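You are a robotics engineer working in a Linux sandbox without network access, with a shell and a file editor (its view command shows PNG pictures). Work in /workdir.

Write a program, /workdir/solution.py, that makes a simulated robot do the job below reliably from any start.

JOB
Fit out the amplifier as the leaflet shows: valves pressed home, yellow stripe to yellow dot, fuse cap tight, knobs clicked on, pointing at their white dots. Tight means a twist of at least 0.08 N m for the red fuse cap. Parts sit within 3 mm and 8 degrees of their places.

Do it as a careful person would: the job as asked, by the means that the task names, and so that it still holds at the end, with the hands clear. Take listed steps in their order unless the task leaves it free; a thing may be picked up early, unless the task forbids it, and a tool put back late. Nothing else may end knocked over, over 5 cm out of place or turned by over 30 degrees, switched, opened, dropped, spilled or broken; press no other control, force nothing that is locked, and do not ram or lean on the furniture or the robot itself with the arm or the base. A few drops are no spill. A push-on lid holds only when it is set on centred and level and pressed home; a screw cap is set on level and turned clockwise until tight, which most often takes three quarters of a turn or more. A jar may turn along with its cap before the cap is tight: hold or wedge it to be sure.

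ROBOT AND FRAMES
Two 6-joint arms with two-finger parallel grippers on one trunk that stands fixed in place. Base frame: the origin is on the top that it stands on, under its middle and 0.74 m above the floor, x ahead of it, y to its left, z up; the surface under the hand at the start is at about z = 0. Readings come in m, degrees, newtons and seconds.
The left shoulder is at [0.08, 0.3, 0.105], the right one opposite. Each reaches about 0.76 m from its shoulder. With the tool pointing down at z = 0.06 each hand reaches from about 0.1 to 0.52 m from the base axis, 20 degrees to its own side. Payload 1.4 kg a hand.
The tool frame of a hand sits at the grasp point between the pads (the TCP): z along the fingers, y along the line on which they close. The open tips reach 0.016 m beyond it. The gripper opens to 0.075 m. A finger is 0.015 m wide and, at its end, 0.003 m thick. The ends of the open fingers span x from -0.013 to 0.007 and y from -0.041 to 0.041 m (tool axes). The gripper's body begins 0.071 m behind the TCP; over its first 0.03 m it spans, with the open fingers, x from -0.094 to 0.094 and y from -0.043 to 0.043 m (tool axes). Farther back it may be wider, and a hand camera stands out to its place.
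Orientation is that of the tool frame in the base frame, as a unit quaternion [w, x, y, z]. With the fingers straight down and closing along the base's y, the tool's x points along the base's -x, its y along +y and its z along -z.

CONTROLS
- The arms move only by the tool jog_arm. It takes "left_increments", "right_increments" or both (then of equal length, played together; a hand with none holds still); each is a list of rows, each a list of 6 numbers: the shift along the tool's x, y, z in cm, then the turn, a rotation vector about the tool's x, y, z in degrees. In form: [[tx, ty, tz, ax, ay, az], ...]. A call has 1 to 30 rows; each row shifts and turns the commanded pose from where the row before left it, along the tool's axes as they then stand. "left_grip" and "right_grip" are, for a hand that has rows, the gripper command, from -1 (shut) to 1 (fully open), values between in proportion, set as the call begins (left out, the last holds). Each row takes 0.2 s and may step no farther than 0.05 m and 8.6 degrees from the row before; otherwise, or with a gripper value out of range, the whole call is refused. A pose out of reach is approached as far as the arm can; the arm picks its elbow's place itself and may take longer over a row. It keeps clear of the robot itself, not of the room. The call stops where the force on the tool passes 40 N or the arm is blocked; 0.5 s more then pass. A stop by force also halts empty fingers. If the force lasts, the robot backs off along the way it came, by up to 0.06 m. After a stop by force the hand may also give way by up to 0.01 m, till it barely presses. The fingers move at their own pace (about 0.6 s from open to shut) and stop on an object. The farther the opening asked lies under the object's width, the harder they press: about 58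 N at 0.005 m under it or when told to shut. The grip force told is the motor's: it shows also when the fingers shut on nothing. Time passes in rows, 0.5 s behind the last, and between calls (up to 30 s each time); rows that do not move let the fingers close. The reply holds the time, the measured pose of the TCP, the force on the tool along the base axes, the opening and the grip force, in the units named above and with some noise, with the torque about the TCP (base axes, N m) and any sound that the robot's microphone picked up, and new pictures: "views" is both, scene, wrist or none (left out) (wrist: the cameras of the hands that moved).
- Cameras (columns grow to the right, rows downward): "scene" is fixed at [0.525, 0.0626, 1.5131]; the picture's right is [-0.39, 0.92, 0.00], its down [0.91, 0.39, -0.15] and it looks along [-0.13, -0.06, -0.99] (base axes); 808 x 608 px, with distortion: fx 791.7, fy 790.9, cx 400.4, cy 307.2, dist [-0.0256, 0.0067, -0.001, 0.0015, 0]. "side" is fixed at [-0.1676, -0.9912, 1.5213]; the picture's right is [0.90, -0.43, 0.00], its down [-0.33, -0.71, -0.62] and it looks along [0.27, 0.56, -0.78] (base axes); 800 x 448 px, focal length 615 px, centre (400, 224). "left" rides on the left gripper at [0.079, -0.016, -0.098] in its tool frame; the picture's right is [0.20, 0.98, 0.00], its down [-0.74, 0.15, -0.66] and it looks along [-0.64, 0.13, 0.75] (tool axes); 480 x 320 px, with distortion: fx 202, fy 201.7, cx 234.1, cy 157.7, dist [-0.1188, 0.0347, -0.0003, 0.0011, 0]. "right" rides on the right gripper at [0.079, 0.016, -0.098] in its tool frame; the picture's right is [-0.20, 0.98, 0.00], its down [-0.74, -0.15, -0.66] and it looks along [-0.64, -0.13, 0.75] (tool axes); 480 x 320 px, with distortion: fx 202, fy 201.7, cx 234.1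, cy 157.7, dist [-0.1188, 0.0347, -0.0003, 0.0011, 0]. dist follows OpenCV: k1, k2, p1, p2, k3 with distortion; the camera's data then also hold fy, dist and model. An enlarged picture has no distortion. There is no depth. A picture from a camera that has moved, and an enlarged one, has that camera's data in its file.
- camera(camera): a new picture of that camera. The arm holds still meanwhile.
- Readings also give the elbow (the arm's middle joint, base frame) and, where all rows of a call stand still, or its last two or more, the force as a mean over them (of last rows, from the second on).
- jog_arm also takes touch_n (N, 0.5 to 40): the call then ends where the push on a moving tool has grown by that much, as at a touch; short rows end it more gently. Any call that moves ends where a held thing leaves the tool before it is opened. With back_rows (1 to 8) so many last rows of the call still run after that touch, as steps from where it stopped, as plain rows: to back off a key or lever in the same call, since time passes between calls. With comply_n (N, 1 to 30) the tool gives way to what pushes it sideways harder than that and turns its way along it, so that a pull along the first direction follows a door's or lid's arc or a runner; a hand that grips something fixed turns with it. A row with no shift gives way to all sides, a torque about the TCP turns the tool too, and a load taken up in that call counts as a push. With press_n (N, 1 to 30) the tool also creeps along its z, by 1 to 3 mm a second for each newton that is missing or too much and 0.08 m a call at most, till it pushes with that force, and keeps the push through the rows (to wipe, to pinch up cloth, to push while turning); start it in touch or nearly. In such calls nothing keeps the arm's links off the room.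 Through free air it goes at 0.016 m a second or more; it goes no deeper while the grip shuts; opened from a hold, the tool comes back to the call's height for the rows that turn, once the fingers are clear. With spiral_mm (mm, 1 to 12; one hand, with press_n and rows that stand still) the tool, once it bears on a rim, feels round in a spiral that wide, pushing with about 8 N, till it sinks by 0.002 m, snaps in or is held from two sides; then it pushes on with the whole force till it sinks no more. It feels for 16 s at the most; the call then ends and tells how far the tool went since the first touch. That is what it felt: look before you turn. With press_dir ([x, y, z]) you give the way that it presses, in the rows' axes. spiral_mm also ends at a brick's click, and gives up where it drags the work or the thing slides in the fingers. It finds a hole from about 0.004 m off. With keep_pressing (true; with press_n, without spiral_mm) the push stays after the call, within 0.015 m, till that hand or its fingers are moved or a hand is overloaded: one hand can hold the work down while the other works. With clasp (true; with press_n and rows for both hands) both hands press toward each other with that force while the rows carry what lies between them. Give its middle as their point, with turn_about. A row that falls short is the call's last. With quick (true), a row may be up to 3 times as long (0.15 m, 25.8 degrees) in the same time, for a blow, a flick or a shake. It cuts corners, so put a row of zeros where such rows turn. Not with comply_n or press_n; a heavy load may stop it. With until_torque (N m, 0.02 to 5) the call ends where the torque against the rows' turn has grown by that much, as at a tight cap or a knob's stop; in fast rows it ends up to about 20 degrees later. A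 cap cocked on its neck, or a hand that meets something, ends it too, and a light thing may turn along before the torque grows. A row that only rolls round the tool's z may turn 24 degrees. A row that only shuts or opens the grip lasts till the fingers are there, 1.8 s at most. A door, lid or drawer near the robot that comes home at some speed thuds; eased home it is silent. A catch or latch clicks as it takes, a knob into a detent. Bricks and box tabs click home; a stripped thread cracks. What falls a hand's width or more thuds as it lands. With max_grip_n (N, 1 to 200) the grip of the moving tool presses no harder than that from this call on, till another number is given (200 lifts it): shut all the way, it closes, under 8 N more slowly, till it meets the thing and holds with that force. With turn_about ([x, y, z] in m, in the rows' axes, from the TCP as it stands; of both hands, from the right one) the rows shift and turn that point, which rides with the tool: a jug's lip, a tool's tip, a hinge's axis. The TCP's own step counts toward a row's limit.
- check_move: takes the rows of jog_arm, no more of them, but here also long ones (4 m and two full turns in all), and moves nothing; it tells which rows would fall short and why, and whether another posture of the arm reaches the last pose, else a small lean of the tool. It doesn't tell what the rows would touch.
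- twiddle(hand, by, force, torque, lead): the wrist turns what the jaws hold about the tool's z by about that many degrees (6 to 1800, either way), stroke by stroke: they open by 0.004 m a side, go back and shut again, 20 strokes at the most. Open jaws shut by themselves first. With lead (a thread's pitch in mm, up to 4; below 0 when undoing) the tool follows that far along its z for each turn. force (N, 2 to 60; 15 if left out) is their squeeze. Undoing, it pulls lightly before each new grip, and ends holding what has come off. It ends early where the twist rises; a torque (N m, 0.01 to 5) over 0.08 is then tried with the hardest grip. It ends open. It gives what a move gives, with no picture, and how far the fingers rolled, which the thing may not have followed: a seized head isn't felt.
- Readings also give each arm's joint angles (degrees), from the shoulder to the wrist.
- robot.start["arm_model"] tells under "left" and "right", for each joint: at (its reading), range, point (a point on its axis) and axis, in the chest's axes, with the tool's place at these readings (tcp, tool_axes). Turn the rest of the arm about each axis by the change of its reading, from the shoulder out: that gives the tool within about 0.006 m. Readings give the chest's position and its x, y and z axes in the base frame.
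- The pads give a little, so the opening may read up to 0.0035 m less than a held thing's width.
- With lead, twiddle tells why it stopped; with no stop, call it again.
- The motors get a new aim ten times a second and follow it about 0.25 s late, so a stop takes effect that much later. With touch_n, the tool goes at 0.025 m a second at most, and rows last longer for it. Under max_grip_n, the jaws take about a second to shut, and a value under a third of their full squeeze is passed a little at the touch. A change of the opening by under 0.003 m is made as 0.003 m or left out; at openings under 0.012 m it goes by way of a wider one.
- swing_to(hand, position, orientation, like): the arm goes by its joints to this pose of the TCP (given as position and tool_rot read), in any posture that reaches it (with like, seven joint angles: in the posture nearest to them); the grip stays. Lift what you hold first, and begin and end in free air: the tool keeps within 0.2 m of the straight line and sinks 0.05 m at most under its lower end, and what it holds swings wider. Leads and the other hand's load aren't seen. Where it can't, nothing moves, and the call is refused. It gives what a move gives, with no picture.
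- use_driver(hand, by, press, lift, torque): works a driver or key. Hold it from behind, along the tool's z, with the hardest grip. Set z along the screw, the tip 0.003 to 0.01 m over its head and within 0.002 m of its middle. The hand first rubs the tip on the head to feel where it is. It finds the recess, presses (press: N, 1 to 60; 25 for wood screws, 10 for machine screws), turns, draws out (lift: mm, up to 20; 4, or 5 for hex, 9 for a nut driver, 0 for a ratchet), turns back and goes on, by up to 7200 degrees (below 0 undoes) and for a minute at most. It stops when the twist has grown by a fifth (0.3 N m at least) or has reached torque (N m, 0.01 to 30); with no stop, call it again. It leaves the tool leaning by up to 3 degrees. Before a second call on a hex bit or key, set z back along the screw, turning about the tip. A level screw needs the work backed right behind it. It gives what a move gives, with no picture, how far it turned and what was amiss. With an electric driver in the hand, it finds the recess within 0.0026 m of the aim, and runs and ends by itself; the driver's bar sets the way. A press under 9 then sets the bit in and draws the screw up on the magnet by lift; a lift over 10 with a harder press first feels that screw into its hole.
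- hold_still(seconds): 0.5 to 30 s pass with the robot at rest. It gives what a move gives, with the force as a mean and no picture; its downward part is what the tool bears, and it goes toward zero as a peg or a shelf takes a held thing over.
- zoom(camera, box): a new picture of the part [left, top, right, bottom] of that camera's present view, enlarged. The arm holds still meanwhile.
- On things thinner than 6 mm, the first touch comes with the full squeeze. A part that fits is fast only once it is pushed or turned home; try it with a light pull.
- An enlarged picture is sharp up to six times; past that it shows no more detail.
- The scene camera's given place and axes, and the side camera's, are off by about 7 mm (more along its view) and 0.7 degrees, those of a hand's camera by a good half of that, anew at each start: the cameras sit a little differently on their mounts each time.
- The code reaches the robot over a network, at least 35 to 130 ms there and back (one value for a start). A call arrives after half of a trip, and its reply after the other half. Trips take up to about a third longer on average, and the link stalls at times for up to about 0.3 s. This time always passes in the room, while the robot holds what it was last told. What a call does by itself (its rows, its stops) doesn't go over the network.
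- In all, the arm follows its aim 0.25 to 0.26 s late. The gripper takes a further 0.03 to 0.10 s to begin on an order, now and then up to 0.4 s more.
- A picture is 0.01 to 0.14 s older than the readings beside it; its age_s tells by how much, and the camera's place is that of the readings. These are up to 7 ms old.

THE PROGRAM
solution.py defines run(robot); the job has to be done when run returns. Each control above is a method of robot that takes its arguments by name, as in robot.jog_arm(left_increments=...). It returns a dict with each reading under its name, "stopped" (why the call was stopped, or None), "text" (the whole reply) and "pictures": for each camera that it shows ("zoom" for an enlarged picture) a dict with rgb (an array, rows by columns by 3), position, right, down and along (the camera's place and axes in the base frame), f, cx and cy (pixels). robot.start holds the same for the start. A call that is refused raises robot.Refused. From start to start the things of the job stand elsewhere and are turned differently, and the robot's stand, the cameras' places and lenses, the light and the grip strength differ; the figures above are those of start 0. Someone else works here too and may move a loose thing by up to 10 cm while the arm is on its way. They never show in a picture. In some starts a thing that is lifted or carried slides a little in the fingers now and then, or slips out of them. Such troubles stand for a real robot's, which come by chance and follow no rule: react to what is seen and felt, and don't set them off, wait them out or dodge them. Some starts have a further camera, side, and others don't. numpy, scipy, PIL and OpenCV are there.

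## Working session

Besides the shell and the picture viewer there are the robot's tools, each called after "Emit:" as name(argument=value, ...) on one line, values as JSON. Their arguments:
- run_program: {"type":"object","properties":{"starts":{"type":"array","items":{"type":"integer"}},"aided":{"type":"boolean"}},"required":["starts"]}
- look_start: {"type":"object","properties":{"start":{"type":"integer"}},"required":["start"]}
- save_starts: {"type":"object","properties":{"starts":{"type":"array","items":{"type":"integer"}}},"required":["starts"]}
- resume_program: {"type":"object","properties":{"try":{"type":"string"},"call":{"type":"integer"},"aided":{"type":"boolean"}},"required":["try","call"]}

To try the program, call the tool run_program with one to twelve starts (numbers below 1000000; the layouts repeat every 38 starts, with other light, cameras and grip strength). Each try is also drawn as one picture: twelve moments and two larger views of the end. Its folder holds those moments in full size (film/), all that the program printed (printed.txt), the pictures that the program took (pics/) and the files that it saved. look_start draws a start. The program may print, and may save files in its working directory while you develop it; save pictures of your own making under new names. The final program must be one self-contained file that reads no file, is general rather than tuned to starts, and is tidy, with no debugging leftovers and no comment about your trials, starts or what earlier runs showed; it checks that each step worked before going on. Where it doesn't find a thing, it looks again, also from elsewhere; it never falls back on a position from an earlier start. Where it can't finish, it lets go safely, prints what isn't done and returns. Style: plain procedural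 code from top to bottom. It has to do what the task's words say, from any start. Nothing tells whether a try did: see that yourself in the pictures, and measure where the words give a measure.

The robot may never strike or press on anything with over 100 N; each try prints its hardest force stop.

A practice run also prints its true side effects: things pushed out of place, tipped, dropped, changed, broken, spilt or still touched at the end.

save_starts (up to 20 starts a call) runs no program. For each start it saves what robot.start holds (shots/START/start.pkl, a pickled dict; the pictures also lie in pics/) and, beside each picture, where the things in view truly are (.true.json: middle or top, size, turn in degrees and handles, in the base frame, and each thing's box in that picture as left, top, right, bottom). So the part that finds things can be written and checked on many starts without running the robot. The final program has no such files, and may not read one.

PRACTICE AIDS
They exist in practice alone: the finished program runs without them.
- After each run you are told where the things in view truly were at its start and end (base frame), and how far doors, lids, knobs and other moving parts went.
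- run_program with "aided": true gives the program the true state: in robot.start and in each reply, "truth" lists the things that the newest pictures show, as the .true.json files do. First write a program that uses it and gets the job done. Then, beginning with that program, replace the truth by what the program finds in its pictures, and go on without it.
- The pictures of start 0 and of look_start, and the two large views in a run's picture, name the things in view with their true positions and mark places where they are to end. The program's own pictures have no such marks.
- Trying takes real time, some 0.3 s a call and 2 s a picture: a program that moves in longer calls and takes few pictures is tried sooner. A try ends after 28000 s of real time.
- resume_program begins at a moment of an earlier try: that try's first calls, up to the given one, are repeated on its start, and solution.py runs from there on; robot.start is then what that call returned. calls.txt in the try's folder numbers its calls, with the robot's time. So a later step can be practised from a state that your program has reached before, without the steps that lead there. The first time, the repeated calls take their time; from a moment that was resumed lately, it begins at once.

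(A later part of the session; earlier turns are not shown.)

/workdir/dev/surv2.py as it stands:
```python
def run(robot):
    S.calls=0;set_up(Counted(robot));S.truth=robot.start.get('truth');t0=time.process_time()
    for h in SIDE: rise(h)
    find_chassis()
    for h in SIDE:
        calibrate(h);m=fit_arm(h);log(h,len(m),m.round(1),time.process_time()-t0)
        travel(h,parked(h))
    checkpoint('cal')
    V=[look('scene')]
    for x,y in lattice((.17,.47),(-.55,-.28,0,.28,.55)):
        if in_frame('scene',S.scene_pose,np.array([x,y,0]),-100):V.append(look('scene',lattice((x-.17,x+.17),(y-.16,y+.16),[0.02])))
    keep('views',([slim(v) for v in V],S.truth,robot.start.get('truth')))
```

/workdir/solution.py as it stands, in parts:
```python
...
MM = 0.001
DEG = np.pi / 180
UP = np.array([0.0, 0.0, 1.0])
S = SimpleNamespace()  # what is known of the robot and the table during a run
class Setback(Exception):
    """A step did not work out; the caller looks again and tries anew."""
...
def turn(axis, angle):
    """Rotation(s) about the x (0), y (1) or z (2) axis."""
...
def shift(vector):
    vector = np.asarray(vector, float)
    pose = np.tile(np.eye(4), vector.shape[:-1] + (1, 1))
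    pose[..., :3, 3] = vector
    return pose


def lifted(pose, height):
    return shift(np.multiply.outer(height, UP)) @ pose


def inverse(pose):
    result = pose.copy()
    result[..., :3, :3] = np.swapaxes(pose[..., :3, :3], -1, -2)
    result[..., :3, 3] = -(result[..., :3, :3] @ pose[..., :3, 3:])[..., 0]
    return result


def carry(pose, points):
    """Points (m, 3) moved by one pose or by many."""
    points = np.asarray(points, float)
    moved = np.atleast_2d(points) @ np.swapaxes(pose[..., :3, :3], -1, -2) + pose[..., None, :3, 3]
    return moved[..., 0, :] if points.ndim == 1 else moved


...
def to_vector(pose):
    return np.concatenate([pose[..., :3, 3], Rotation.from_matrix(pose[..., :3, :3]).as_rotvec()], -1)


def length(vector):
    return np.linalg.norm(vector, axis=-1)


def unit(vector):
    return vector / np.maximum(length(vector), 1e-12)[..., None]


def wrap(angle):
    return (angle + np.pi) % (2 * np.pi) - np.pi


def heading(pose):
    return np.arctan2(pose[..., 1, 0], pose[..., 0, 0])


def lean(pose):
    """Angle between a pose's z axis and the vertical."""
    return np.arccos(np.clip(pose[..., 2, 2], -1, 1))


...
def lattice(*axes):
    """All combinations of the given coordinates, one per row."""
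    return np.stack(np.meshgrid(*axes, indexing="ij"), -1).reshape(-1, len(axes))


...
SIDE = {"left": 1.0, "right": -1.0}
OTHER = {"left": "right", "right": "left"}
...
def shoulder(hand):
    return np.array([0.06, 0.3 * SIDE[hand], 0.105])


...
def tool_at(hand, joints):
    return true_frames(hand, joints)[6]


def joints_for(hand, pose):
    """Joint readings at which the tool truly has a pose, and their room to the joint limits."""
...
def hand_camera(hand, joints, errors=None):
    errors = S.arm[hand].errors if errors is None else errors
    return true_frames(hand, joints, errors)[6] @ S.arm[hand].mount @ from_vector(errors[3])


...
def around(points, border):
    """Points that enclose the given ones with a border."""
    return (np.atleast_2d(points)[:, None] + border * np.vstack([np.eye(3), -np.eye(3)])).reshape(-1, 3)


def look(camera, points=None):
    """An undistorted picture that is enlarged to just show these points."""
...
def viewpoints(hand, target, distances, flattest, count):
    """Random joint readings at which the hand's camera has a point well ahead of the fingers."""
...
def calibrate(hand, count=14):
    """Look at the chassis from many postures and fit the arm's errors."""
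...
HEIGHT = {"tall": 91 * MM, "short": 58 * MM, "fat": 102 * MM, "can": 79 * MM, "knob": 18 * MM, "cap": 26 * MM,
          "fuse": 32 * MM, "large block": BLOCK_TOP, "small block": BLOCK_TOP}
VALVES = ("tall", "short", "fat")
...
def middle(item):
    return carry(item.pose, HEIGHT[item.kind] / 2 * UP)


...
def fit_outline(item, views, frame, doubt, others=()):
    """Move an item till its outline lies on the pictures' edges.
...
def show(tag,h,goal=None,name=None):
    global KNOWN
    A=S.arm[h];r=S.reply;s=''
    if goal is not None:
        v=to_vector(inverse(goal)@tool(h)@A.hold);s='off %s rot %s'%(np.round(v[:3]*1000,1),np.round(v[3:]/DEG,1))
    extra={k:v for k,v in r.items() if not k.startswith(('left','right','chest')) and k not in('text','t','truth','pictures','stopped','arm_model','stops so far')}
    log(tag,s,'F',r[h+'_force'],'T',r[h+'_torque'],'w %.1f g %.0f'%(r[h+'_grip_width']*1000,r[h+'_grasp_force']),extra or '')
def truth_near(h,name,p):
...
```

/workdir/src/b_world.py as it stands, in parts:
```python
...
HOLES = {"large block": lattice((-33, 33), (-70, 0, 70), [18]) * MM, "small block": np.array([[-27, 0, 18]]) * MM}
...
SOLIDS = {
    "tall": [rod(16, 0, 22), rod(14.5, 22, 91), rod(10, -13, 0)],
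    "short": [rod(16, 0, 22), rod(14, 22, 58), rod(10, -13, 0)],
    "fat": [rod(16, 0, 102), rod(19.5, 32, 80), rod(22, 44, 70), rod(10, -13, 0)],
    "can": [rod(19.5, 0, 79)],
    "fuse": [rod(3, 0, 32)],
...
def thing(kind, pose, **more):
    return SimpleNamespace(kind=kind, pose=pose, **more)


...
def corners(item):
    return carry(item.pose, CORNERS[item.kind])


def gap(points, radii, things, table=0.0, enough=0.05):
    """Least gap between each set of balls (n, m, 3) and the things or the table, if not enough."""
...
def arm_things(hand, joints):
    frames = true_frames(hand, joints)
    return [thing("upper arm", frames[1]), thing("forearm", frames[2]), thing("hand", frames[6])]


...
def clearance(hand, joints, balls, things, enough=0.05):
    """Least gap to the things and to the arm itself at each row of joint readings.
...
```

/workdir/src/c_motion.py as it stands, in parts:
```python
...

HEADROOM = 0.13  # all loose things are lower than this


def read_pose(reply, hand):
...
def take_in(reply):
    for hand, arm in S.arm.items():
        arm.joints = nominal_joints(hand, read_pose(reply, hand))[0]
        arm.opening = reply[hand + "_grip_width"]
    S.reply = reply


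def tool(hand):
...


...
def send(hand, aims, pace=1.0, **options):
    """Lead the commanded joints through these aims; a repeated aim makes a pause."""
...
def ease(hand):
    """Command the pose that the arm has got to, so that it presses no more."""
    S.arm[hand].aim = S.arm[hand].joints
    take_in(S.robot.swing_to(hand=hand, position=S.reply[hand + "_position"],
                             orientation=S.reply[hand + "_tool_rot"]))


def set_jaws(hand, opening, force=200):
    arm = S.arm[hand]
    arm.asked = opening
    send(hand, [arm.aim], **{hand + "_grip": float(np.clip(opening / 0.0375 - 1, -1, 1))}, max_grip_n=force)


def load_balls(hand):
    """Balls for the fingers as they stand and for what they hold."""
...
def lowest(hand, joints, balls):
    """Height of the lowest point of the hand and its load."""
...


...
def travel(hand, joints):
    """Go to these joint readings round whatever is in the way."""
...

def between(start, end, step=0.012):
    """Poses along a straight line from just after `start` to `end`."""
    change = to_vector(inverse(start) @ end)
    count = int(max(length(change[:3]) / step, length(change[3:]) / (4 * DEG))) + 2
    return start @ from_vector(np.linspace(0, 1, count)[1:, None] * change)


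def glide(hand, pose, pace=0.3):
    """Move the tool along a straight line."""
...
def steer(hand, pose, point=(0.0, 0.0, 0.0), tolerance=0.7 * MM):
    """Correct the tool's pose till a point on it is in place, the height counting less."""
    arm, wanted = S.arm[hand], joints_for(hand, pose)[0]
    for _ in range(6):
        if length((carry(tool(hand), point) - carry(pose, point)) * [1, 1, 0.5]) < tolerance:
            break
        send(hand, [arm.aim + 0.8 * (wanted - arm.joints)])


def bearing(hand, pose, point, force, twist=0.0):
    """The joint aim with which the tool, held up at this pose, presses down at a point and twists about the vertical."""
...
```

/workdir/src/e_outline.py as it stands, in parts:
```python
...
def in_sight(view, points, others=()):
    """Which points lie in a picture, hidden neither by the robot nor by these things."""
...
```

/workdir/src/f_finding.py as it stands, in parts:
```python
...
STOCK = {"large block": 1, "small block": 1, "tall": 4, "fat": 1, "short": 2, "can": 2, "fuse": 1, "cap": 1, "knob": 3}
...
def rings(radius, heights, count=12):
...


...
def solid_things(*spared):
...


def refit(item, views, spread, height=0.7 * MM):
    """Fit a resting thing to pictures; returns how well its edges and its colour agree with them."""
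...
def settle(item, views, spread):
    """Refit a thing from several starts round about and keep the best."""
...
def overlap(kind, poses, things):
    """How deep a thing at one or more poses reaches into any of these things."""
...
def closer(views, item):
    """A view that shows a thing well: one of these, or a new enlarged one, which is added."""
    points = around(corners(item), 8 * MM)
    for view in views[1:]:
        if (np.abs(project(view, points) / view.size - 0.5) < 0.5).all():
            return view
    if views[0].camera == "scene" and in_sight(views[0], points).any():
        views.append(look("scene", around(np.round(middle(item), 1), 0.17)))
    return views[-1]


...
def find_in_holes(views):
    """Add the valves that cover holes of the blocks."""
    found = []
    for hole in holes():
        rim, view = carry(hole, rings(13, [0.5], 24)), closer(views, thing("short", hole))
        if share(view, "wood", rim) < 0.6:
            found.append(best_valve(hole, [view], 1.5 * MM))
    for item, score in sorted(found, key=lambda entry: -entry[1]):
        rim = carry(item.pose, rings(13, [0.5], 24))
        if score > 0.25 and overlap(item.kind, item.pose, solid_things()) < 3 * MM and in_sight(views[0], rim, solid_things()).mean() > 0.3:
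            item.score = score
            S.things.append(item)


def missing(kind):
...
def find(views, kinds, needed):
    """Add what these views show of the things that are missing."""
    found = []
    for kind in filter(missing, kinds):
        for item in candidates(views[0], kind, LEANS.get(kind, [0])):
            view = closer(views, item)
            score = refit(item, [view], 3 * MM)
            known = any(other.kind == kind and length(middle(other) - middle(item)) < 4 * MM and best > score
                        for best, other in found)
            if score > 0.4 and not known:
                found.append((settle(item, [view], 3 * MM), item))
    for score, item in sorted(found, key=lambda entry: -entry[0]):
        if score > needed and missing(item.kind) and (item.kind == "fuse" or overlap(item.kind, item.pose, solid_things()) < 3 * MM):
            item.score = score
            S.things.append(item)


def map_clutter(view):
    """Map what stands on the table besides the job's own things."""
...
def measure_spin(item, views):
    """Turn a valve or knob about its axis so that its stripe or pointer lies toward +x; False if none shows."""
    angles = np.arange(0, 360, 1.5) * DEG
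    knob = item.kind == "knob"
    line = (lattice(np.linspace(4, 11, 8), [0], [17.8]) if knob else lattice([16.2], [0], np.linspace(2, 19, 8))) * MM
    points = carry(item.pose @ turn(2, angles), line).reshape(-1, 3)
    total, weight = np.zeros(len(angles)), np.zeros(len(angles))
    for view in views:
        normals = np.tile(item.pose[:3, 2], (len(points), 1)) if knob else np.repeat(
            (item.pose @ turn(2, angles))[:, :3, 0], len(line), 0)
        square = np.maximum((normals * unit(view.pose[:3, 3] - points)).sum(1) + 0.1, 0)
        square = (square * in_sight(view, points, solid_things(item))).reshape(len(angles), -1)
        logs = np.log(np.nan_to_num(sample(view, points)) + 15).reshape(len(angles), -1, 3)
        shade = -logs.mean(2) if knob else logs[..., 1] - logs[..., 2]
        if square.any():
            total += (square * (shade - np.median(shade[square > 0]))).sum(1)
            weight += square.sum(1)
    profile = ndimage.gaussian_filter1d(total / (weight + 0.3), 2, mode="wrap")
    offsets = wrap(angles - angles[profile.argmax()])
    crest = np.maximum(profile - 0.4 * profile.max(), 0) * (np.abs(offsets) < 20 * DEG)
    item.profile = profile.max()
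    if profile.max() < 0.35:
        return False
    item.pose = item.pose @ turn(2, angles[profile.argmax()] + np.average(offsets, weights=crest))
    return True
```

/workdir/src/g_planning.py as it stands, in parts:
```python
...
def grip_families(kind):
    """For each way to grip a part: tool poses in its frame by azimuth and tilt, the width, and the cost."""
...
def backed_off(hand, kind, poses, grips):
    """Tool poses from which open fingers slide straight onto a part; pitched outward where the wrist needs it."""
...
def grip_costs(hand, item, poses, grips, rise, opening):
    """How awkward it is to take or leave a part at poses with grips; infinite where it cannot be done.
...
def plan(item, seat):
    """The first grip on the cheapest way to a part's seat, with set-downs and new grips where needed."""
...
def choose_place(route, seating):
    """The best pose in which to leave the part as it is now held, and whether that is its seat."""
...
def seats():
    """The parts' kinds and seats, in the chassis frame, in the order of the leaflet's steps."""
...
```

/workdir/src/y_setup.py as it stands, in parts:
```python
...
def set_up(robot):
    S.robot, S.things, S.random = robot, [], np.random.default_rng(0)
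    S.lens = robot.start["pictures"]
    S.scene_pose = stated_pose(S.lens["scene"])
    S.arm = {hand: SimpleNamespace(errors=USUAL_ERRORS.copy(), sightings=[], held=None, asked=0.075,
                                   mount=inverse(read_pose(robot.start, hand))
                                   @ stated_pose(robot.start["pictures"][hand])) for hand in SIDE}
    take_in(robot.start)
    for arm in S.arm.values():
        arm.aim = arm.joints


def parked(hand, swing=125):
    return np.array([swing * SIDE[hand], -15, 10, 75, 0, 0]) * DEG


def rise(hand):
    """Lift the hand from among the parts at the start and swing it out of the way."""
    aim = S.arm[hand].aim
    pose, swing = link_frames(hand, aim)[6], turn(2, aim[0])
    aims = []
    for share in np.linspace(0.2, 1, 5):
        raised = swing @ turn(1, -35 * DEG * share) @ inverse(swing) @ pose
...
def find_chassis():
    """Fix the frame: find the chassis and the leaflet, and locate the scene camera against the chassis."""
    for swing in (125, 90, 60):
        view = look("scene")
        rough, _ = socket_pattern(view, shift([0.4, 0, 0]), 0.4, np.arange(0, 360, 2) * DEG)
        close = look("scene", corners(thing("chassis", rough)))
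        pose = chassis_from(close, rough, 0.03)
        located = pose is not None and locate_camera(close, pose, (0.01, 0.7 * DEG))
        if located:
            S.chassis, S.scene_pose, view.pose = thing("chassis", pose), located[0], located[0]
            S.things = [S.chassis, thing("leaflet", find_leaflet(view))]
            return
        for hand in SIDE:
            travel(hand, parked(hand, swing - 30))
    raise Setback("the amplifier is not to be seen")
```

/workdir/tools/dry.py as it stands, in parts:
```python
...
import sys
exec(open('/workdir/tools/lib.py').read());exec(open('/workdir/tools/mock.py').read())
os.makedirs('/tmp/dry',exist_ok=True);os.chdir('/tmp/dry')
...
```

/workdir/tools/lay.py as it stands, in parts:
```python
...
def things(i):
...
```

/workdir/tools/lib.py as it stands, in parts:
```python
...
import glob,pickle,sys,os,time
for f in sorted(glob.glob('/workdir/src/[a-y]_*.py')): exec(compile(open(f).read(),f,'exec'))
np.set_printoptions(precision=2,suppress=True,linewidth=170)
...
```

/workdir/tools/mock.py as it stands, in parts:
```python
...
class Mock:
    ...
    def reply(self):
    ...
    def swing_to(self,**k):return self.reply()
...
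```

```bash
cd /workdir && python3 - <<'EOF'
import re
p='src/c_motion.py';s=open(p).read()
s=s.replace('''    S.arm[hand].aim = S.arm[hand].joints
    take_in(S.robot.swing_to(hand=hand, position=S.reply[hand + "_position"],
                             orientation=S.reply[hand + "_tool_rot"]))
''','''    S.arm[hand].aim = S.arm[hand].joints
    try:
        take_in(S.robot.swing_to(hand=hand, position=S.reply[hand + "_position"],
                                 orientation=S.reply[hand + "_tool_rot"]))
    except S.robot.Refused:
        log('EASE REFUSED')  # dev
        take_in(S.robot.hold_still(seconds=0.5))
''')
s=s.replace('''    """Correct the tool's pose till a point on it is in place, the height counting less."""
    arm, wanted = S.arm[hand], joints_for(hand, pose)[0]
    for _ in range(6):
        if length((carry(tool(hand), point) - carry(pose, point)) * [1, 1, 0.5]) < tolerance:
            break
        send(hand, [arm.aim + 0.8 * (wanted - arm.joints)])
''','''    """Correct the tool's pose till a point on it is in place, the height counting less; returns what is left."""
    arm, wanted = S.arm[hand], joints_for(hand, pose)[0]
    for corrections in range(7):
        miss = length((carry(tool(hand), point) - carry(pose, point)) * [1, 1, 0.5])
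        if miss < tolerance or corrections == 6:
            return miss
        send(hand, [wanted + np.clip(arm.aim - wanted + 0.8 * (wanted - arm.joints), -LEEWAY, LEEWAY)])
''')
s=s.replace('''HEADROOM = 0.13  # all loose things are lower than this
''','''HEADROOM = 0.13  # all loose things are lower than this
LEEWAY = np.array([0.8, 1.2, 1.2, 2.5, 2.5, 2.5]) * DEG  # how far an aim may lead a joint in free air
''')
s=s.replace('''def between(start''','''def parked(hand, swing=125):
    return np.array([swing * SIDE[hand], -15, 10, 75, 0, 0]) * DEG


def park(hand, swing=125):
    if np.abs(S.arm[hand].aim - parked(hand, swing)).max() > DEG:
        travel(hand, parked(hand, swing))


def between(start''')
open(p,'w').write(s)
p='src/y_setup.py';s=open(p).read()
s=s.replace('''def parked(hand, swing=125):
    return np.array([swing * SIDE[hand], -15, 10, 75, 0, 0]) * DEG


''','')
s=s.replace("S.robot, S.things, S.random = robot, [], np.random.default_rng(0)","S.robot, S.things, S.shunned, S.ghosts, S.random = robot, [], [], [], np.random.default_rng(0)")
s=s.replace("            travel(hand, parked(hand, swing - 30))","            park(hand, swing - 30)")
open(p,'w').write(s)
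p='src/b_world.py';s=open(p).read()
s=s.replace('''    return SimpleNamespace(kind=kind, pose=pose, **more)
''','''    """A thing on the table: `checked` from close by, `spun` if its mark lies toward +x, `home` once it is fitted."""
    return SimpleNamespace(kind=kind, pose=pose, checked=False, spun=False, home=False, **more)
''')
open(p,'w').write(s)
p='src/f_finding.py';s=open(p).read()
s=s.replace("            item.score = score\n","            item.score = score  # dev\n").replace("    item.profile = profile.max()\n","    item.profile = profile.max()  # dev\n")
s=s.replace('''    if views[0].camera == "scene" and in_sight(views[0], points).any():
        views.append(look("scene", around(np.round(middle(item), 1), 0.17)))
    return views[-1]''','''    if in_sight(views[0], points).any():
        views.append(look(views[0].camera, around(np.round(middle(item), 1), 0.17 if views[0].camera == "scene" else 0.12)))
    return views[-1]''')
s=s.replace('''            score = refit(item, [view], 3 * MM)
            known = any(other.kind == kind and length(middle(other) - middle(item)) < 4 * MM and best > score
                        for best, other in found)
''','''            score = refit(item, [view], 3 * MM)
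            known = any(other.kind == kind and length(middle(other) - middle(item)) < 4 * MM and best > score
                        for best, other in found)
            known |= any(other.kind == kind and length(middle(other) - middle(item)) < 0.015 for other in S.ghosts)
''')
open(p,'w').write(s)
EOF
cat > src/h_survey.py <<'EOF'


# ---------------------------------------------------------------- taking stock

PARTS = [kind for kind in STOCK if kind not in HOLES]


def close_look(hand, item):
    return look(hand, around(corners(item), 8 * MM))


def forget(item):
    S.things = [other for other in S.things if other is not item]


def lookouts(target, distances, flattest):
    """A hand, the nearer if it can, and safe joint readings from which its camera sees a point."""
    for hand in sorted(SIDE, key=lambda hand: length(target - shoulder(hand))):
        choices, balls = viewpoints(hand, target, distances, flattest, 6000), load_balls(hand)
        choices = choices[lowest(hand, choices, balls) > HEADROOM][:300]
        choices = choices[clearance(hand, choices, balls, S.things + arm_things(OTHER[hand], parked(OTHER[hand]))) > 0.03]
        if len(choices) > 5:
            park(OTHER[hand])
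            return hand, choices
    raise Setback("a place is out of sight of both hands")


def inspect(item):
    """Look at a part from side after side till its kind, pose and mark are known; forget it if it is not there."""
    hand, choices = lookouts(middle(item), (0.2, 0.32), 65 * DEG)
    band = carry(item.pose, rings(SOLIDS[item.kind][0][2] / MM + 2, [11 if item.kind in VALVES else 17], 24))
    rays = unit(hand_camera(hand, choices)[:, None, :3, 3] - band)
    steps = band[:, None] + rays[:, :, None] * np.geomspace(3 * MM, 0.12, 12)[:, None]
    shown = np.maximum((rays * unit(band - band.mean(0))).sum(-1), 0) ** 0.5 * (gap(steps, 0.0, solid_things(item), 0.0, 0.0) > -MM)
    views, seen, tipped = [], np.zeros(len(band)), lean(item.pose) > 10 * DEG
    item.spun = False
    while len(views) < 1 + tipped or (item.kind in MARKED and not item.spun and len(views) < 4 - 2 * tipped):
        best = (np.maximum(shown - seen, 0).sum(1) - 0.7 * length(choices - S.arm[hand].aim)).argmax()
        seen = np.maximum(seen, shown[best])
        travel(hand, choices[best])
        views.append(look(hand, around(corners(item), 0.02)))
        kinds = VALVES if item.kind in VALVES and not tipped else [item.kind]
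        trials = [thing(kind, item.pose, stands_for=item) for kind in kinds]
        scores = [refit(trial, views, 2 * MM, 1.5 * MM if len(views) > 1 else 0.7 * MM) for trial in trials]
        item.kind, item.pose = kinds[np.argmax(scores)], trials[np.argmax(scores)].pose
        score = max(scores) if max(scores) > 0.45 else settle(item, views, 3 * MM)
        item.spun = item.kind in MARKED and measure_spin(item, views)
    item.checked = True
    log('inspect', item.kind, len(views), np.round(scores, 2), round(score, 2), 'spun', item.spun, getattr(item, 'profile', 0), versus(item))  # dev
    if score < 0.3:
        forget(item)
        S.ghosts.append(item)


def scan(views):
    """Drop the things that are gone from where these views show their places, and add those that are missing."""
    for item in solid_things():
        if item.kind in STOCK and not item.home and in_sight(views[0], corners(item), solid_things(item)).mean() > 0.5:
            trial = thing(item.kind, item.pose, stands_for=item)
            score = refit(trial, [closer(views, item)], 1.5 * MM)
            if score < 0.25 or length(middle(trial) - middle(item)) > 6 * MM:
                log('gone', item.kind, round(score, 2), length(middle(trial) - middle(item)), versus(item))  # dev
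                forget(item)
    find(views, HOLES, 0.4)
    find(views, PARTS, 0.5)
    if any(map(missing, VALVES)):
        find_in_holes(views)
    find(views, PARTS, 0.38)


def survey(swing=125):
    """Take stock of the table with the arms out of the way, and look closely at what is new."""
    for hand in SIDE:
        park(hand, swing)
    views = [look("scene")]
    scan(views)
    map_clutter(views[0])
    log('survey', [(item.kind, round(getattr(item, 'score', 0), 2)) for item in S.things if item.kind in STOCK and not item.checked])  # dev
    for item in sorted((item for item in S.things if item.kind in PARTS and not item.checked), key=lambda item: -item.pose[1, 3]):
        inspect(item)
    map_clutter(views[0])
EOF
cat > src/i_handling.py <<'EOF'


# ---------------------------------------------------------------- taking and leaving parts

def held_pose(hand):
    return tool(hand) @ S.arm[hand].hold


def measure_hold(hand):
    """Look how the part sits in the fingers; returns the view."""
    arm, item = S.arm[hand], S.arm[hand].held
    item.pose = held_pose(hand)
    view = close_look(hand, item)
    frame = tool_at(hand, view.joints)
    item.pose = frame @ arm.hold
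    doubt = np.array([1.5 * MM, 0.7 * MM, 1.5 * MM, 1 * DEG, 3 * DEG, 1 * DEG])
    fits = [fit_outline(item, [view], frame, doubt * [wide, 1, wide, 1, wide, 1]) for wide in (1, 3)]
    pose, score = fits[fits[1][1] > fits[0][1] + 0.04]
    log('hold', [round(fit[1], 2) for fit in fits], 'moved', (inverse(frame) @ pose - arm.hold)[:3, 3] * 1000, to_vector(inverse(frame) @ pose @ inverse(arm.hold))[3:] / DEG, 'w %.1f' % (arm.opening * 1000), versus(thing(item.kind, pose)))  # dev
    if score < 0.25:
        raise Setback(f"the {NAMES[item.kind]} does not show between the fingers")
    item.pose = pose
    if item.kind in MARKED:
        item.spun |= measure_spin(item, [view])
        log('  spin', item.spun, item.profile, to_vector(inverse(pose) @ item.pose)[5] / DEG)  # dev
    arm.hold = inverse(frame) @ item.pose
    return view


def reach_for(hand, item, grip, opening):
    """Bring the open fingers round a part, after a last look at it."""
    park(OTHER[hand])
    if opening < S.arm[hand].asked:
        set_jaws(hand, opening)
    travel(hand, joints_for(hand, backed_off(hand, item.kind, item.pose, grip))[0])
    set_jaws(hand, opening)
    expected, view = middle(item), close_look(hand, item)
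    score = refit(item, [view], 1.5 * MM, 1 * MM)
    log('reach', item.kind, hand, round(score, 2), (middle(item) - expected) * 1000, versus(item))  # dev
    if score < 0.3 or length(middle(item) - expected) > 6 * MM:
        item.checked = False
        raise Setback(f"the {NAMES[item.kind]} is not where it was")
    ready, grasp = backed_off(hand, item.kind, item.pose, grip), item.pose @ grip
    for pose in [ready] + list(between(ready, grasp, 0.02)):
        glide(hand, pose)
        miss = steer(hand, pose, FINGERTIP / 2, 1 * MM)
        if miss > 3 * MM:
            S.shunned.append(grasp)
            raise Setback(f"something is in the fingers' way, {miss / MM:.0f} mm off")


def shut(hand, kind, width):
    """Close the fingers on a part and check that they hold it."""
    arm = S.arm[hand]
    set_jaws(hand, 0.0, SQUEEZE[kind])
    send(hand, [arm.aim] * 2)
    if not max(width - 6 * MM, 2 * MM) < arm.opening < width + 4 * MM:
        S.shunned.append(tool(hand))
        raise Setback(f"the fingers did not close on the {NAMES[kind]}")


def pick_up(route):
    hand, item, arm = route.hand, route.item, S.arm[route.hand]
    reach_for(hand, item, route.grip, route.opening)
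    shut(hand, item.kind, route.width)
    arm.held, arm.hold = item, inverse(route.grip)
    arm.hold[[0, 2], 3] = (inverse(tool(hand)) @ item.pose)[[0, 2], 3]
    glide(hand, lifted(tool(hand), 0.022))
    measure_hold(hand)


def hover(hand, pose):
    """Bring the held part to a pose, and note how far the joints' aim has to lead them for that."""
    arm, target = S.arm[hand], pose @ inverse(S.arm[hand].hold)
    glide(hand, target)
    steer(hand, target, arm.hold[:3, 3])
    arm.bias = arm.aim - joints_for(hand, target)[0]


def aim_for(hand, pose, force=0.0):
    """The joint aim with which the held part, held up at a pose, presses down with a force."""
    arm = S.arm[hand]
    return bearing(hand, pose @ inverse(arm.hold), arm.hold[:3, 3], force) + arm.bias


def offset(hand, pose):
    return (held_pose(hand) - pose)[:3, 3]


def seek(hand, goal, ledge):
    """Tap round about, at the likeliest place first, till the held part sinks past a ledge.

    Returns the goal, moved sideways to where the part went in.
    """
    hover(hand, lifted(goal, ledge + 4 * MM))
    places = lattice(*[np.arange(-7, 7.1, 0.5) * MM] * 2, [0])
    odds = (1 + (length(places) / (2.5 * MM)) ** 2) ** -2.5
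    near = np.exp(-(length(places[:, None] - places) / (1.5 * MM)) ** 4)
    drift, aims = np.zeros(3), []
    for _ in range(20):
        target = places[(near @ odds).argmax()]
        pose = shift(target - drift) @ lifted(goal, ledge)
        send(hand, aims + [aim_for(hand, lifted(pose, 4 * MM))] * 2 + [aim_for(hand, lifted(pose, -3 * MM), 4)] * 2, 0.12)
        reached = offset(hand, goal) * [1, 1, 0]
        log('  tap', round(ledge * 1000), target[:2] * 1000, offset(hand, goal) * 1000, S.reply[hand + '_force'])  # dev
        if offset(hand, goal)[2] < ledge - 3 * MM:
            return shift(reached) @ goal
        drift += 0.4 * (reached - target)
        odds *= 1 - 0.8 * np.exp(-(length(places - reached) / (1.5 * MM)) ** 4)
        aims = [aim_for(hand, shift(reached) @ lifted(goal, ledge + 5 * MM))]
    send(hand, aims, 0.12)
    raise Setback(f"the {NAMES[S.arm[hand].held.kind]} does not go in")


def sink(hand, goal, height, force):
    """Press the held part lightly toward a height over its goal; returns the height that it gets to."""
    send(hand, [aim_for(hand, lifted(goal, height), force)] * 2, 0.12)
    log('  sink', round(height * 1000), force, offset(hand, goal) * 1000, S.reply[hand + '_force'], S.reply.get('heard', ''))  # dev
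    return offset(hand, goal)[2]


def relax(hand):
    send(hand, [S.arm[hand].joints] * 2, 0.3)


def find_key(hand, goal):
    """Turn a valve to and fro till the key of its spigot drops into the slot; returns the goal so turned."""
    for angle in (0, 6, -6, -12, 12, 18, 24, -18, -24, -30, 30):
        turned = goal @ turn(2, angle * DEG)
        if sink(hand, turned, 4 * MM, 4) < 6.3 * MM:
            return turned
    S.arm[hand].held.spun = False
    raise Setback("the valve's key does not find its slot")


def press_home(hand, goal):
    """Push a valve or a knob in, harder if need be."""
    arm = S.arm[hand]
    free = offset(hand, goal)[2]
    for force in (14, 18, 22, 26, 30):
        try:
            sink(hand, goal, offset(hand, goal)[2], force)
        except Setback as trouble:
            log('  stop', str(trouble)[:100], S.reply.get('heard', ''))  # dev
        clicked = S.reply.get("heard")
        relax(hand)
        log('  relaxed', offset(hand, goal) * 1000, to_vector(inverse(goal) @ held_pose(hand))[3:] / DEG)  # dev
        if clicked or offset(hand, goal)[2] < free - 3 * MM:
            return


def let_go(hand, opening):
    """Open the fingers and draw them off the part; returns how well it then shows where it was left."""
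    arm, item = S.arm[hand], S.arm[hand].held
    relax(hand)
    set_jaws(hand, opening)
    arm.held, item.pose = None, held_pose(hand)
    for pose in between(tool(hand), backed_off(hand, item.kind, item.pose, inverse(arm.hold)), 0.03):
        glide(hand, pose)


def put_down(route, seating=True):
    """Take the held part to its seat or to a place on the way there, and leave it."""
    hand, item, arm = route.hand, route.item, S.arm[route.hand]
    pose, seated = choose_place(route, seating)
    block = next((other for other in S.things if other.kind in HOLES and overlap(item.kind, lifted(pose, -0.02), [other]) > 0), None)
    ledges = np.array(LEDGES[item.kind] if seated else [13.5] if block else []) * MM
    log('put', item.kind, 'seat' if seated else 'hole' if block else 'table', pose[:3, 3] * 1000, 'tilt', round(np.arccos(-arm.hold[2, 2]) / DEG))  # dev
    travel(hand, joints_for(hand, lifted(pose, max(ledges, default=13 * MM) + 7 * MM) @ inverse(arm.hold))[0])
    measure_hold(hand)
    if block and not seated:
        before, view = block.pose, look(hand)
        item.pose = held_pose(hand)
        score = refit(block, [view], 1.5 * MM)
        log('  block', round(score, 2), (block.pose @ inverse(before) @ pose - pose)[:3, 3] * 1000)  # dev
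        if score < 0.25:
            block.pose = before
            raise Setback("a block is not where it was")
        pose = block.pose @ inverse(before) @ pose
    goal = pose
    for ledge in ledges:
        goal = seek(hand, goal, ledge)
    if not len(ledges):
        hover(hand, lifted(goal, 5 * MM))
    if seated and item.kind in VALVES:
        goal = find_key(hand, goal)
    elif sink(hand, goal, 0.0, 2) > 4 * MM:
        raise Setback(f"the {NAMES[item.kind]} does not go down")
    if seated and item.kind in MARKED:
        press_home(hand, goal)
        measure_hold(hand)
    let_go(hand, route.width + 8 * MM)
    item.pose = pose @ shift(-4 * MM * UP * (seated and item.kind == "fuse"))
    view, before = close_look(hand, item), item.pose
    score = refit(item, [view], 1 * MM, 3 * MM) if seated else refit(item, [view], 2 * MM)
    spun = item.kind in MARKED and measure_spin(item, [view])
    log('left', round(score, 2), to_vector(inverse(before) @ item.pose) * np.repeat([1000, 1 / DEG], 3), spun, versus(item))  # dev
    item.spun |= spun
    item.checked = score > 0.3 and lean(pose) < 1
    if seated:
        if score < 0.25 or abs(item.pose[2, 3] - before[2, 3]) > 2.5 * MM:
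            raise Setback(f"the {NAMES[item.kind]} is not in its seat")
        item.pose, item.home = before, True


def stroke_for(cap):
    """The hand and the longest run of grips through which it can turn the cap clockwise."""
    grips, width, _ = grip_families("cap")[0]
    runs = []
    for hand in SIDE:
        costs = grip_costs(hand, cap, lifted(cap.pose, -4.5 * MM), grips, 5 * MM, width + 9 * MM)
        for tilt in range(grips.shape[1]):
            for first in range(STEPS):
                azimuths = (first - np.arange(16)) % STEPS
                run = costs[azimuths, tilt]
                for count in range(3, np.isfinite(np.cumsum(run)).sum() + 1):
                    runs.append((np.log(count - 1.5) - 0.3 * run[:count].max() - grips[0, tilt, 2, 2] * 2, hand, grips[azimuths[:count], tilt]))
    if not runs:
        raise Setback("there is no room to turn the fuse cap")
    return max(runs, key=lambda run: run[0])[1:]


def screw_on(cap):
    """Turn the cap, stroke by stroke, till the fingers slip on it."""
    hand, grips = stroke_for(cap)
    arm, width, seat = S.arm[hand], GRIPS["cap"][0][2] * MM, cap.pose
    reach_for(hand, cap, grips[0], width + 9 * MM)
    stroke, lags = 10 * (len(grips) - 1), []
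    log('stroke', hand, stroke, 'tilt', np.arccos(-grips[0, 2, 2]) / DEG)  # dev
    for turned in range(0, 2200, stroke):
        heights = seat[2, 3] - np.minimum(turned + 10 * np.arange(len(grips)), 1080) / 360 * 1.5 * MM
        poses = lifted(cap.pose, heights - cap.pose[2, 3]) @ grips
        joints = joints_for(hand, poses)[0]
        if turned:
            send(hand, list(joints[::-2]) + [joints[0]] * 2, 0.8)
            steer(hand, poses[0], FINGERTIP / 2, 1 * MM)
        shut(hand, "cap", width)
        send(hand, [bearing(hand, pose, FINGERTIP / 2, 2) for pose in [*poses[2:-1:2], poses[-1], poses[-1]]], 0.7)
        lags.append(to_vector(tool(hand) @ inverse(poses[-1]))[5])
        log('  lag', turned + stroke, round(lags[-1] / DEG, 2), S.reply[hand + '_torque'], S.reply[hand + '_grasp_force'], S.reply.get('heard', ''))  # dev
        set_jaws(hand, width + 9 * MM)
        if len(lags) > 3 and min(lags[-2:]) > np.median(lags[:-2]) + 0.8 * DEG:
            break
    glide(hand, backed_off(hand, "cap", cap.pose, grips[-1]))
    cap.pose = lifted(seat, -4.5 * MM)
    view, before = close_look(hand, cap), cap.pose
    score = refit(cap, [view], 1 * MM, 3 * MM)
    log('screwed', round(score, 2), (cap.pose - before)[:3, 3] * 1000, versus(cap))  # dev
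    cap.pose = before
EOF
cat > src/z_run.py <<'EOF'


def withdraw(hand):
    """After a setback, draw the hand back from whatever it is near."""
    arm = S.arm[hand]
    if arm.held and arm.opening < 2 * MM:
        forget(arm.held)
        arm.held = None


def fit_part(kind, seat):
    """Bring one part of a kind to a seat; False if that does not work out."""
    for attempt in range(8):
        loose = sorted((item for item in S.things if item.kind == kind and not item.home), key=lambda item: lean(item.pose))
        if not loose:
            return False
        item = loose[0]
        checkpoint('leg')  # dev
        if not item.checked or (kind in MARKED and not item.spun and lean(item.pose) < 0.2):
            inspect(item)
        route = plan(item, seat)
        if route is None:
            log('NO ROUTE', kind)  # dev
            return False
        log('=== leg', kind, route.hand, 'cost %.1f' % route.cost, 'at', middle(item), 'lean', round(lean(item.pose) / DEG), 'tilt', round(np.arccos(-route.grip[2, 2]) / DEG), 'h', round(carry(route.grip, 7 * MM * UP)[2] * 1000), 'open', route.opening * 1000, 't', S.reply['t'])  # dev
        pick_up(route)
        put_down(route)
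        if item.home:
            if kind == "cap":
                screw_on(item)
            return True
    return False


def prepare():
    for hand in SIDE:
        rise(hand)
    find_chassis()
    for hand in SIDE:
        calibrate(hand)
        park(hand)
    checkpoint('cal')  # dev
    survey()


def work():
    for kind, seat in seats():
        seat = S.chassis.pose @ seat
        if not any(item.home and item.kind == kind and length((item.pose - seat)[:2, 3]) < 5 * MM for item in S.things):
            if not fit_part(kind, seat):
                print("not done:", NAMES[kind])
    for hand in SIDE:
        park(hand)
EOF
cat > dev/harness.py <<'EOF'


# ======== development harness (not in the final program)
import pickle, time, traceback, os, glob, re
np.set_printoptions(precision=1, suppress=True, linewidth=200)
LOG = open('log.txt', 'w')
def log(*a):
    print(re.sub(r'np\.float\d+|np\.', '', ' '.join(['[%d]' % getattr(S, 'calls', 0)] + [('%.2f' % x if isinstance(x, (float, np.floating)) else str(x)) for x in a])), file=LOG, flush=True)
class Counted:
    def __init__(self, robot):
        self.robot, self.start, self.Refused = robot, robot.start, robot.Refused
    def __getattr__(self, name):
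        def call(**k):
            S.calls += 1
            r = getattr(self.robot, name)(**k)
            if r.get('truth'):
                S.truth = r['truth']
                for t in S.truth:
                    if 'chassis' in t['name']: S.true_chassis = t
            if r.get('stopped') or r.get('heard'): log('  !!', name, r.get('stopped'), r.get('heard'))
            return r
        return call
def checkpoint(name):
    pickle.dump({k: v for k, v in vars(S).items() if k != 'robot'}, open(f'ck_{S.calls}.pkl', 'wb'))
def restore(robot, path):
    vars(S).update(pickle.load(open('/workdir/' + path, 'rb')))
    S.robot = Counted(robot)
TRUE_NAME = {'tall':'tall v','fat':'fat v','short':'short v','can':'screen','knob':'knob','cap':'fuse cap','large block':'large','small block':'small','fuse':'cartr'}
def versus(it):
    if not getattr(S, 'truth', None) or not hasattr(S, 'true_chassis'): return ''
    c = S.true_chassis; F = S.chassis.pose @ inverse(shift([*c['centre'][:2], 0]) @ turn(2, c['yaw'] * DEG))
    mine = carry(it.pose, [0, 0, (HEIGHT[it.kind] - .013 * (it.kind in VALVES)) / 2])
    T = [t for t in S.truth if TRUE_NAME[it.kind] in t['name']]
    if not T: return '| no truth'
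    t = min(T, key=lambda t: length(carry(F, np.array(t['centre'])) - mine))
    s = '| err %s lean %.0f/%.0f' % ((mine - carry(F, np.array(t['centre']))) * 1000, lean(it.pose) / DEG, t['tilt'])
    if it.kind in MARKED and lean(it.pose) < .2: s += ' spin %.0f' % (wrap(heading(it.pose) - heading(F) - (t['yaw'] + (90 if it.kind == 'knob' else -90)) * DEG) / DEG)
    return s
def keep(name, o):
    pickle.dump(o, open(name + '.pkl', 'wb'))
def guarded(f):
    t0 = time.process_time()
    try: f()
    except Exception:
        log(traceback.format_exc()); print(traceback.format_exc()[-300:])
    checkpoint('end'); log('END t', S.reply['t'], 'cpu', time.process_time() - t0)
EOF
cat > dev/full.py <<'EOF'
def run(robot):
    S.calls = 0; set_up(Counted(robot)); S.truth = robot.start.get('truth')
    for t in S.truth or []:
        if 'chassis' in t['name']: S.true_chassis = t
    guarded(lambda: (prepare(), work()))
EOF
cat > tools/build.sh <<'EOF'
#!/bin/sh
# build.sh [dev script]: concatenate the modules (plus harness and a dev main) into solution.py; without one, drop the "# dev" lines
cd /workdir
if [ -n "$1" ]; then cat src/[a-z]_*.py dev/harness.py dev/$1.py > solution.py; else cat src/[a-z]_*.py | grep -v '# dev$' > solution.py; fi
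python3 -m py_compile solution.py && wc -l solution.py
EOF
python3 - <<'EOF'
p='/workdir/tools/lib.py';s=open(p).read()
s=s.replace("[a-y]_*.py","[a-z]_*.py")+"def log(*a): print(*a)\ndef versus(it): return ''\ndef checkpoint(n): pass\n"
open(p,'w').write(s)
EOF
tools/build.sh full; python3 -m pyflakes solution.py 2>/dev/null | head; grep -n "stands_for" src/*.py | head; cat tools/dry.py
```

```text
1978 solution.py
src/f_finding.py:138:    spared = [getattr(item, "stands_for", item) for item in spared]
src/f_finding.py:155:    trials = [thing(item.kind, shift(offset) @ item.pose, stands_for=item) for offset in offsets]
src/h_survey.py:43:        trials = [thing(kind, item.pose, stands_for=item) for kind in kinds]
src/h_survey.py:59:            trial = thing(item.kind, item.pose, stands_for=item)
# dry run of a dev script on the kinematic mock:  dry.py script checkpoint layout
import sys
exec(open('/workdir/tools/lib.py').read());exec(open('/workdir/tools/mock.py').read())
os.makedirs('/tmp/dry',exist_ok=True);os.chdir('/tmp/dry')
exec(open('/workdir/dev/harness.py').read());exec(compile(open(f'/workdir/dev/{sys.argv[1]}.py').read(),sys.argv[1],'exec'))
ck=pickle.load(open('/workdir/'+sys.argv[2],'rb'));m=Mock(ck['reply']);t0=time.time()
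S0=fit_outline;fit_outline=lambda it,*a:(it.pose,1.)
run(m);print('robot time',round(m.t),'calls',m.n,'cpu',round(time.time()-t0));print(open('log.txt').read()[-1500:])
```

```bash
cd /workdir && cat > tools/dry.py <<'EOF'
# dry run of work() on the kinematic mock with vision stubbed:  dry.py start
import sys
exec(open('/workdir/tools/lib.py').read());exec(open('/workdir/tools/mock.py').read());exec(open('/workdir/tools/surv.py').read())
i=int(sys.argv[1]);d=glob.glob(f'/workdir/runs/024_start{i}/ck_cal.pkl')[0];vars(S).update(pickle.load(open(d,'rb')))
S.things=pickle.load(open(f'/workdir/data/things{i}.pkl','rb'));S.chassis=S.things[0];S.shunned=[];S.ghosts=[];S.calls=0;S.truth=None
for it in S.things:it.home=it.checked=False;it.spun=False
os.makedirs('/tmp/dry',exist_ok=True);os.chdir('/tmp/dry');exec(open('/workdir/dev/harness.py').read());checkpoint=lambda n:0
m=Mock(S.reply);S.robot=Counted(m);t0=time.time()
fit_outline=lambda it,*a:(it.pose,.9+.01*(it.kind==getattr(it,'stands_for',it).kind));colour_match=lambda *a:1.
def measure_spin(it,v):it.profile=1;return True
shut0=shut
def shut(hand,kind,width):
    try:shut0(hand,kind,width)
    except Setback:S.shunned=[]
    m.w[hand]=S.arm[hand].opening=width
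guarded(work);print('robot time',round(m.t),'calls',m.n,'cpu',round(time.time()-t0))
EOF
export OMP_NUM_THREADS=1 OPENBLAS_NUM_THREADS=1; python3 tools/dry.py 38; tail -30 /tmp/dry/log.txt | cut -c1-200
```

```text
_up
    reach_for(hand, item, route.grip, route.opening)
    ~~~~~~~~~^^^^^^^^^^^^^^^^^^^^^^^^^^^^^^^^^^^^^^^
  File "/workdir/src/i_handling.py", line 49, in reach_for
    raise Setback(f"something is in the fingers' way, {miss / MM:.0f} mm off")
Setback: something is in the fingers' way, 4 mm off

robot time 286 calls 176 cpu 20
[200]   spin True 1 0.00
[200] put tall seat [412.6  -2.2  66. ] tilt 20
[202] hold [0.91, 0.91] moved [-0.  0. -0.] [-0.  0. -0.] w 29.0 
[202]   spin True 1 0.00
[204]   tap 13 [0. 0.] [-5.4  5.9 -4.3] [0, 0, 0]
[205]   sink 4 4 [ -5.7   6.2 -10. ] [0, 0, 0] 
[206]   sink -10 14 [-22.9  24.  -56.5] [0, 0, 0] 
[207]   relaxed [-20.7  25.5 -57.6] [-7.4 -6.9  0.3]
[208] hold [0.91, 0.91] moved [-0. -0.  0.] [ 0.  0. -0.] w 29.0 
[208]   spin True 1 0.00
[214] left 0.91 [-0.  0.  0.  0.  0.  0.] True 
[218] inspect fat 2 [0.9] 0.91 spun True 1 
[218] === leg fat left cost 8.5 at [0.6 0.2 0. ] lean 97 tilt 67 h 60 open 51.00 t 277.40
[221] reach fat left 0.91 [0. 0. 0.] 
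[228] Traceback (most recent call last):
  File "<string>", line 43, in guarded
  File "/workdir/src/z_run.py", line 50, in work
    if not fit_part(kind, seat):
           ~~~~~~~~^^^^^^^^^^^^
  File "/workdir/src/z_run.py", line 26, in fit_part
    pick_up(route)
    ~~~~~~~^^^^^^^
  File "/workdir/src/i_handling.py", line 64, in pick_up
    reach_for(hand, item, route.grip, route.opening)
    ~~~~~~~~~^^^^^^^^^^^^^^^^^^^^^^^^^^^^^^^^^^^^^^^
  File "/workdir/src/i_handling.py", line 49, in reach_for
    raise Setback(f"something is in the fingers' way, {miss / MM:.0f} mm off")
Setback: something is in the fingers' way, 4 mm off

[228] END t 285.80 cpu 19.92
```

```bash
cd /workdir && sed -i 's/^m=Mock(S.reply);/for a in S.arm.values():a.aim=a.joints\nm=Mock(S.reply);/' tools/dry.py; export OMP_NUM_THREADS=1 OPENBLAS_NUM_THREADS=1; python3 tools/dry.py 38; tail -12 /tmp/dry/log.txt | cut -c1-200
```

```text
robot time 1155 calls 610 cpu 40
[720]   spin True 1 0.00
[720] put knob seat [349.3 -78.8  56. ] tilt 0
[722] hold [0.91, 0.91] moved [0. 0. 0.] [-0. -0. -0.] w 24.0 
[722]   spin True 1 0.00
[724]   tap 12 [0. 0.] [-6.8 -1.8 -1.3] [0, 0, 0]
[725]   sink 0 2 [-3.5 -1.  -5. ] [0, 0, 0] 
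[726]   sink -5 14 [-25.6  -8.  -38.3] [0, 0, 0] 
[727]   relaxed [-25.6  -8.  -38.3] [-2.2  7.6 -0.3]
[728] hold [0.91, 0.91] moved [-0.  0. -0.] [-0. -0. -0.] w 24.0 
[728]   spin True 1 0.00
[732] left 0.91 [0. 0. 0. 0. 0. 0.] True 
[734] END t 1155.20 cpu 39.34
```

```bash
cd /workdir && tools/build.sh full
```

```text
1978 solution.py
```

Emit:
run_program(starts=[38,39], aided=true)

```text
start 38: the program ran to its end; ended at 277 s after 165 calls; force stops 0; side effects: none; picture: runs/025_start38/film.png
truly, at the start (base frame, m): amplifier chassis middle [0.406, 0.035, 0.052], turned -90.0 degrees; screening can middle [0.338, -0.37, 0.04], turned -59.0 degrees; screening can middle [0.409, -0.247, 0.04], turned -169.0 degrees; cartridge fuse middle [0.335, -0.277, 0.02], turned -96.0 degrees; tall valve middle [0.28, 0.439, 0.015], turned -173.0 degrees; tall valve middle [0.36, 0.269, 0.057], turned -90.0 degrees; tall valve middle [0.513, 0.287, 0.015], turned -21.0 degrees; tall valve middle [0.449, 0.411, 0.015], turned -91.0 degrees; fat valve middle [0.612, 0.208, 0.023], turned 152.0 degrees; short valve middle [0.165, 0.198, 0.016], turned -12.0 degrees; short valve middle [0.341, -0.217, 0.041], turned -96.0 degrees; red fuse cap middle [0.238, -0.312, 0.013], turned -86.0 degrees; cream knob middle [0.251, -0.034, 0.009], turned -177.0 degrees; cream knob middle [0.206, -0.143, 0.009], turned -41.0 degrees; cream knob middle [0.202, -0.194, 0.009], turned 161.0 degrees; large valve block middle [0.36, 0.302, 0.009], turned -90.0 degrees
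truly, at the end (base frame, m): amplifier chassis middle [0.406, 0.035, 0.052], turned -90.0 degrees; screening can middle [0.338, -0.37, 0.04], turned -59.0 degrees; screening can middle [0.409, -0.247, 0.04], turned -169.0 degrees; tall valve middle [0.28, 0.439, 0.015], turned -173.0 degrees; tall valve middle [0.358, 0.271, 0.057], turned -86.0 degrees; tall valve middle [0.513, 0.287, 0.015], turned -21.0 degrees; tall valve middle [0.449, 0.411, 0.015], turned -91.0 degrees; fat valve middle [0.612, 0.208, 0.023], turned 152.0 degrees; short valve middle [0.165, 0.198, 0.016], turned -12.0 degrees; short valve middle [0.341, -0.217, 0.041], turned -96.0 degrees; red fuse cap middle [0.238, -0.312, 0.013], turned -86.0 degrees; cream knob middle [0.251, -0.034, 0.009], turned -177.0 degrees; cream knob middle [0.206, -0.143, 0.009], turned -41.0 degrees; cream knob middle [0.202, -0.194, 0.009], turned 161.0 degrees; large valve block middle [0.36, 0.302, 0.009], turned -90.0 degrees; white f key middle [0.39, 0.516, 0.011], turned -90.0 degrees
^^^
  File "solution.py", line 1647, in pick_up
    shut(hand, item.kind, route.width)
    ~~~~^^^^^^^^^^^^^^^^^^^^^^^^^^^^^^
  File "solution.py", line 1641, in shut
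    raise Setback(f"the fingers did not close on the {NAMES[kind]}")
<run_path>.Setback: the fingers did not close on the tall valve

start 39: the program ran to its end; ended at 217 s after 133 calls; force stops 0; side effects: va tall1 is still touched; picture: runs/025_start39/film.png
truly, at the start (base frame, m): amplifier chassis middle [0.323, 0.189, 0.052], turned -88.0 degrees; screening can middle [0.086, 0.132, 0.04], turned 103.0 degrees; screening can middle [0.174, -0.167, 0.04], turned -112.0 degrees; cartridge fuse middle [0.409, -0.103, 0.02], turned -90.0 degrees; tall valve middle [0.193, 0.558, 0.015], turned -120.0 degrees; tall valve middle [0.31, 0.419, 0.057], turned -90.0 degrees; tall valve middle [0.274, 0.562, 0.015], turned 15.0 degrees; tall valve middle [0.346, 0.599, 0.015], turned -121.0 degrees; fat valve middle [0.38, 0.419, 0.062], turned -90.0 degrees; short valve middle [0.08, 0.468, 0.016], turned -49.0 degrees; short valve middle [0.354, -0.055, 0.018], turned 177.0 degrees; red fuse cap middle [0.272, -0.112, 0.013], turned 165.0 degrees; cream knob middle [0.251, -0.02, 0.009], turned 161.0 degrees; cream knob middle [0.074, 0.064, 0.009], turned 150.0 degrees; cream knob middle [0.131, -0.113, 0.009], turned -83.0 degrees; large valve block middle [0.31, 0.452, 0.009], turned -90.0 degrees
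truly, at the end (base frame, m): amplifier chassis middle [0.323, 0.189, 0.052], turned -88.0 degrees; screening can middle [0.086, 0.132, 0.04], turned 103.0 degrees; screening can middle [0.174, -0.167, 0.04], turned -112.0 degrees; tall valve middle [0.193, 0.558, 0.015], turned -120.0 degrees; tall valve middle [0.31, 0.419, 0.076], turned -90.0 degrees; tall valve middle [0.274, 0.562, 0.015], turned 15.0 degrees; tall valve middle [0.346, 0.599, 0.015], turned -121.0 degrees; fat valve middle [0.38, 0.419, 0.062], turned -90.0 degrees; short valve middle [0.08, 0.468, 0.016], turned -49.0 degrees; short valve middle [0.354, -0.055, 0.018], turned 177.0 degrees; red fuse cap middle [0.272, -0.112, 0.013], turned 165.0 degrees; cream knob middle [0.251, -0.02, 0.009], turned 161.0 degrees; cream knob middle [0.074, 0.064, 0.009], turned 150.0 degrees; cream knob middle [0.131, -0.113, 0.009], turned -83.0 degrees; large valve block middle [0.31, 0.452, 0.009], turned -90.0 degrees; white f key middle [0.34, 0.666, 0.011], turned -90.0 degrees
.py", line 1651, in pick_up
    measure_hold(hand)
    ~~~~~~~~~~~~^^^^^^
  File "solution.py", line 1600, in measure_hold
    pose, score = fits[fits[1][1] > fits[0][1] + 0.04]
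                  ~~~~^^^^^^^^^^^^^^^^^^^^^^^^^^^^^^^^
TypeError: list indices must be integers or slices, not numpy.bool
```

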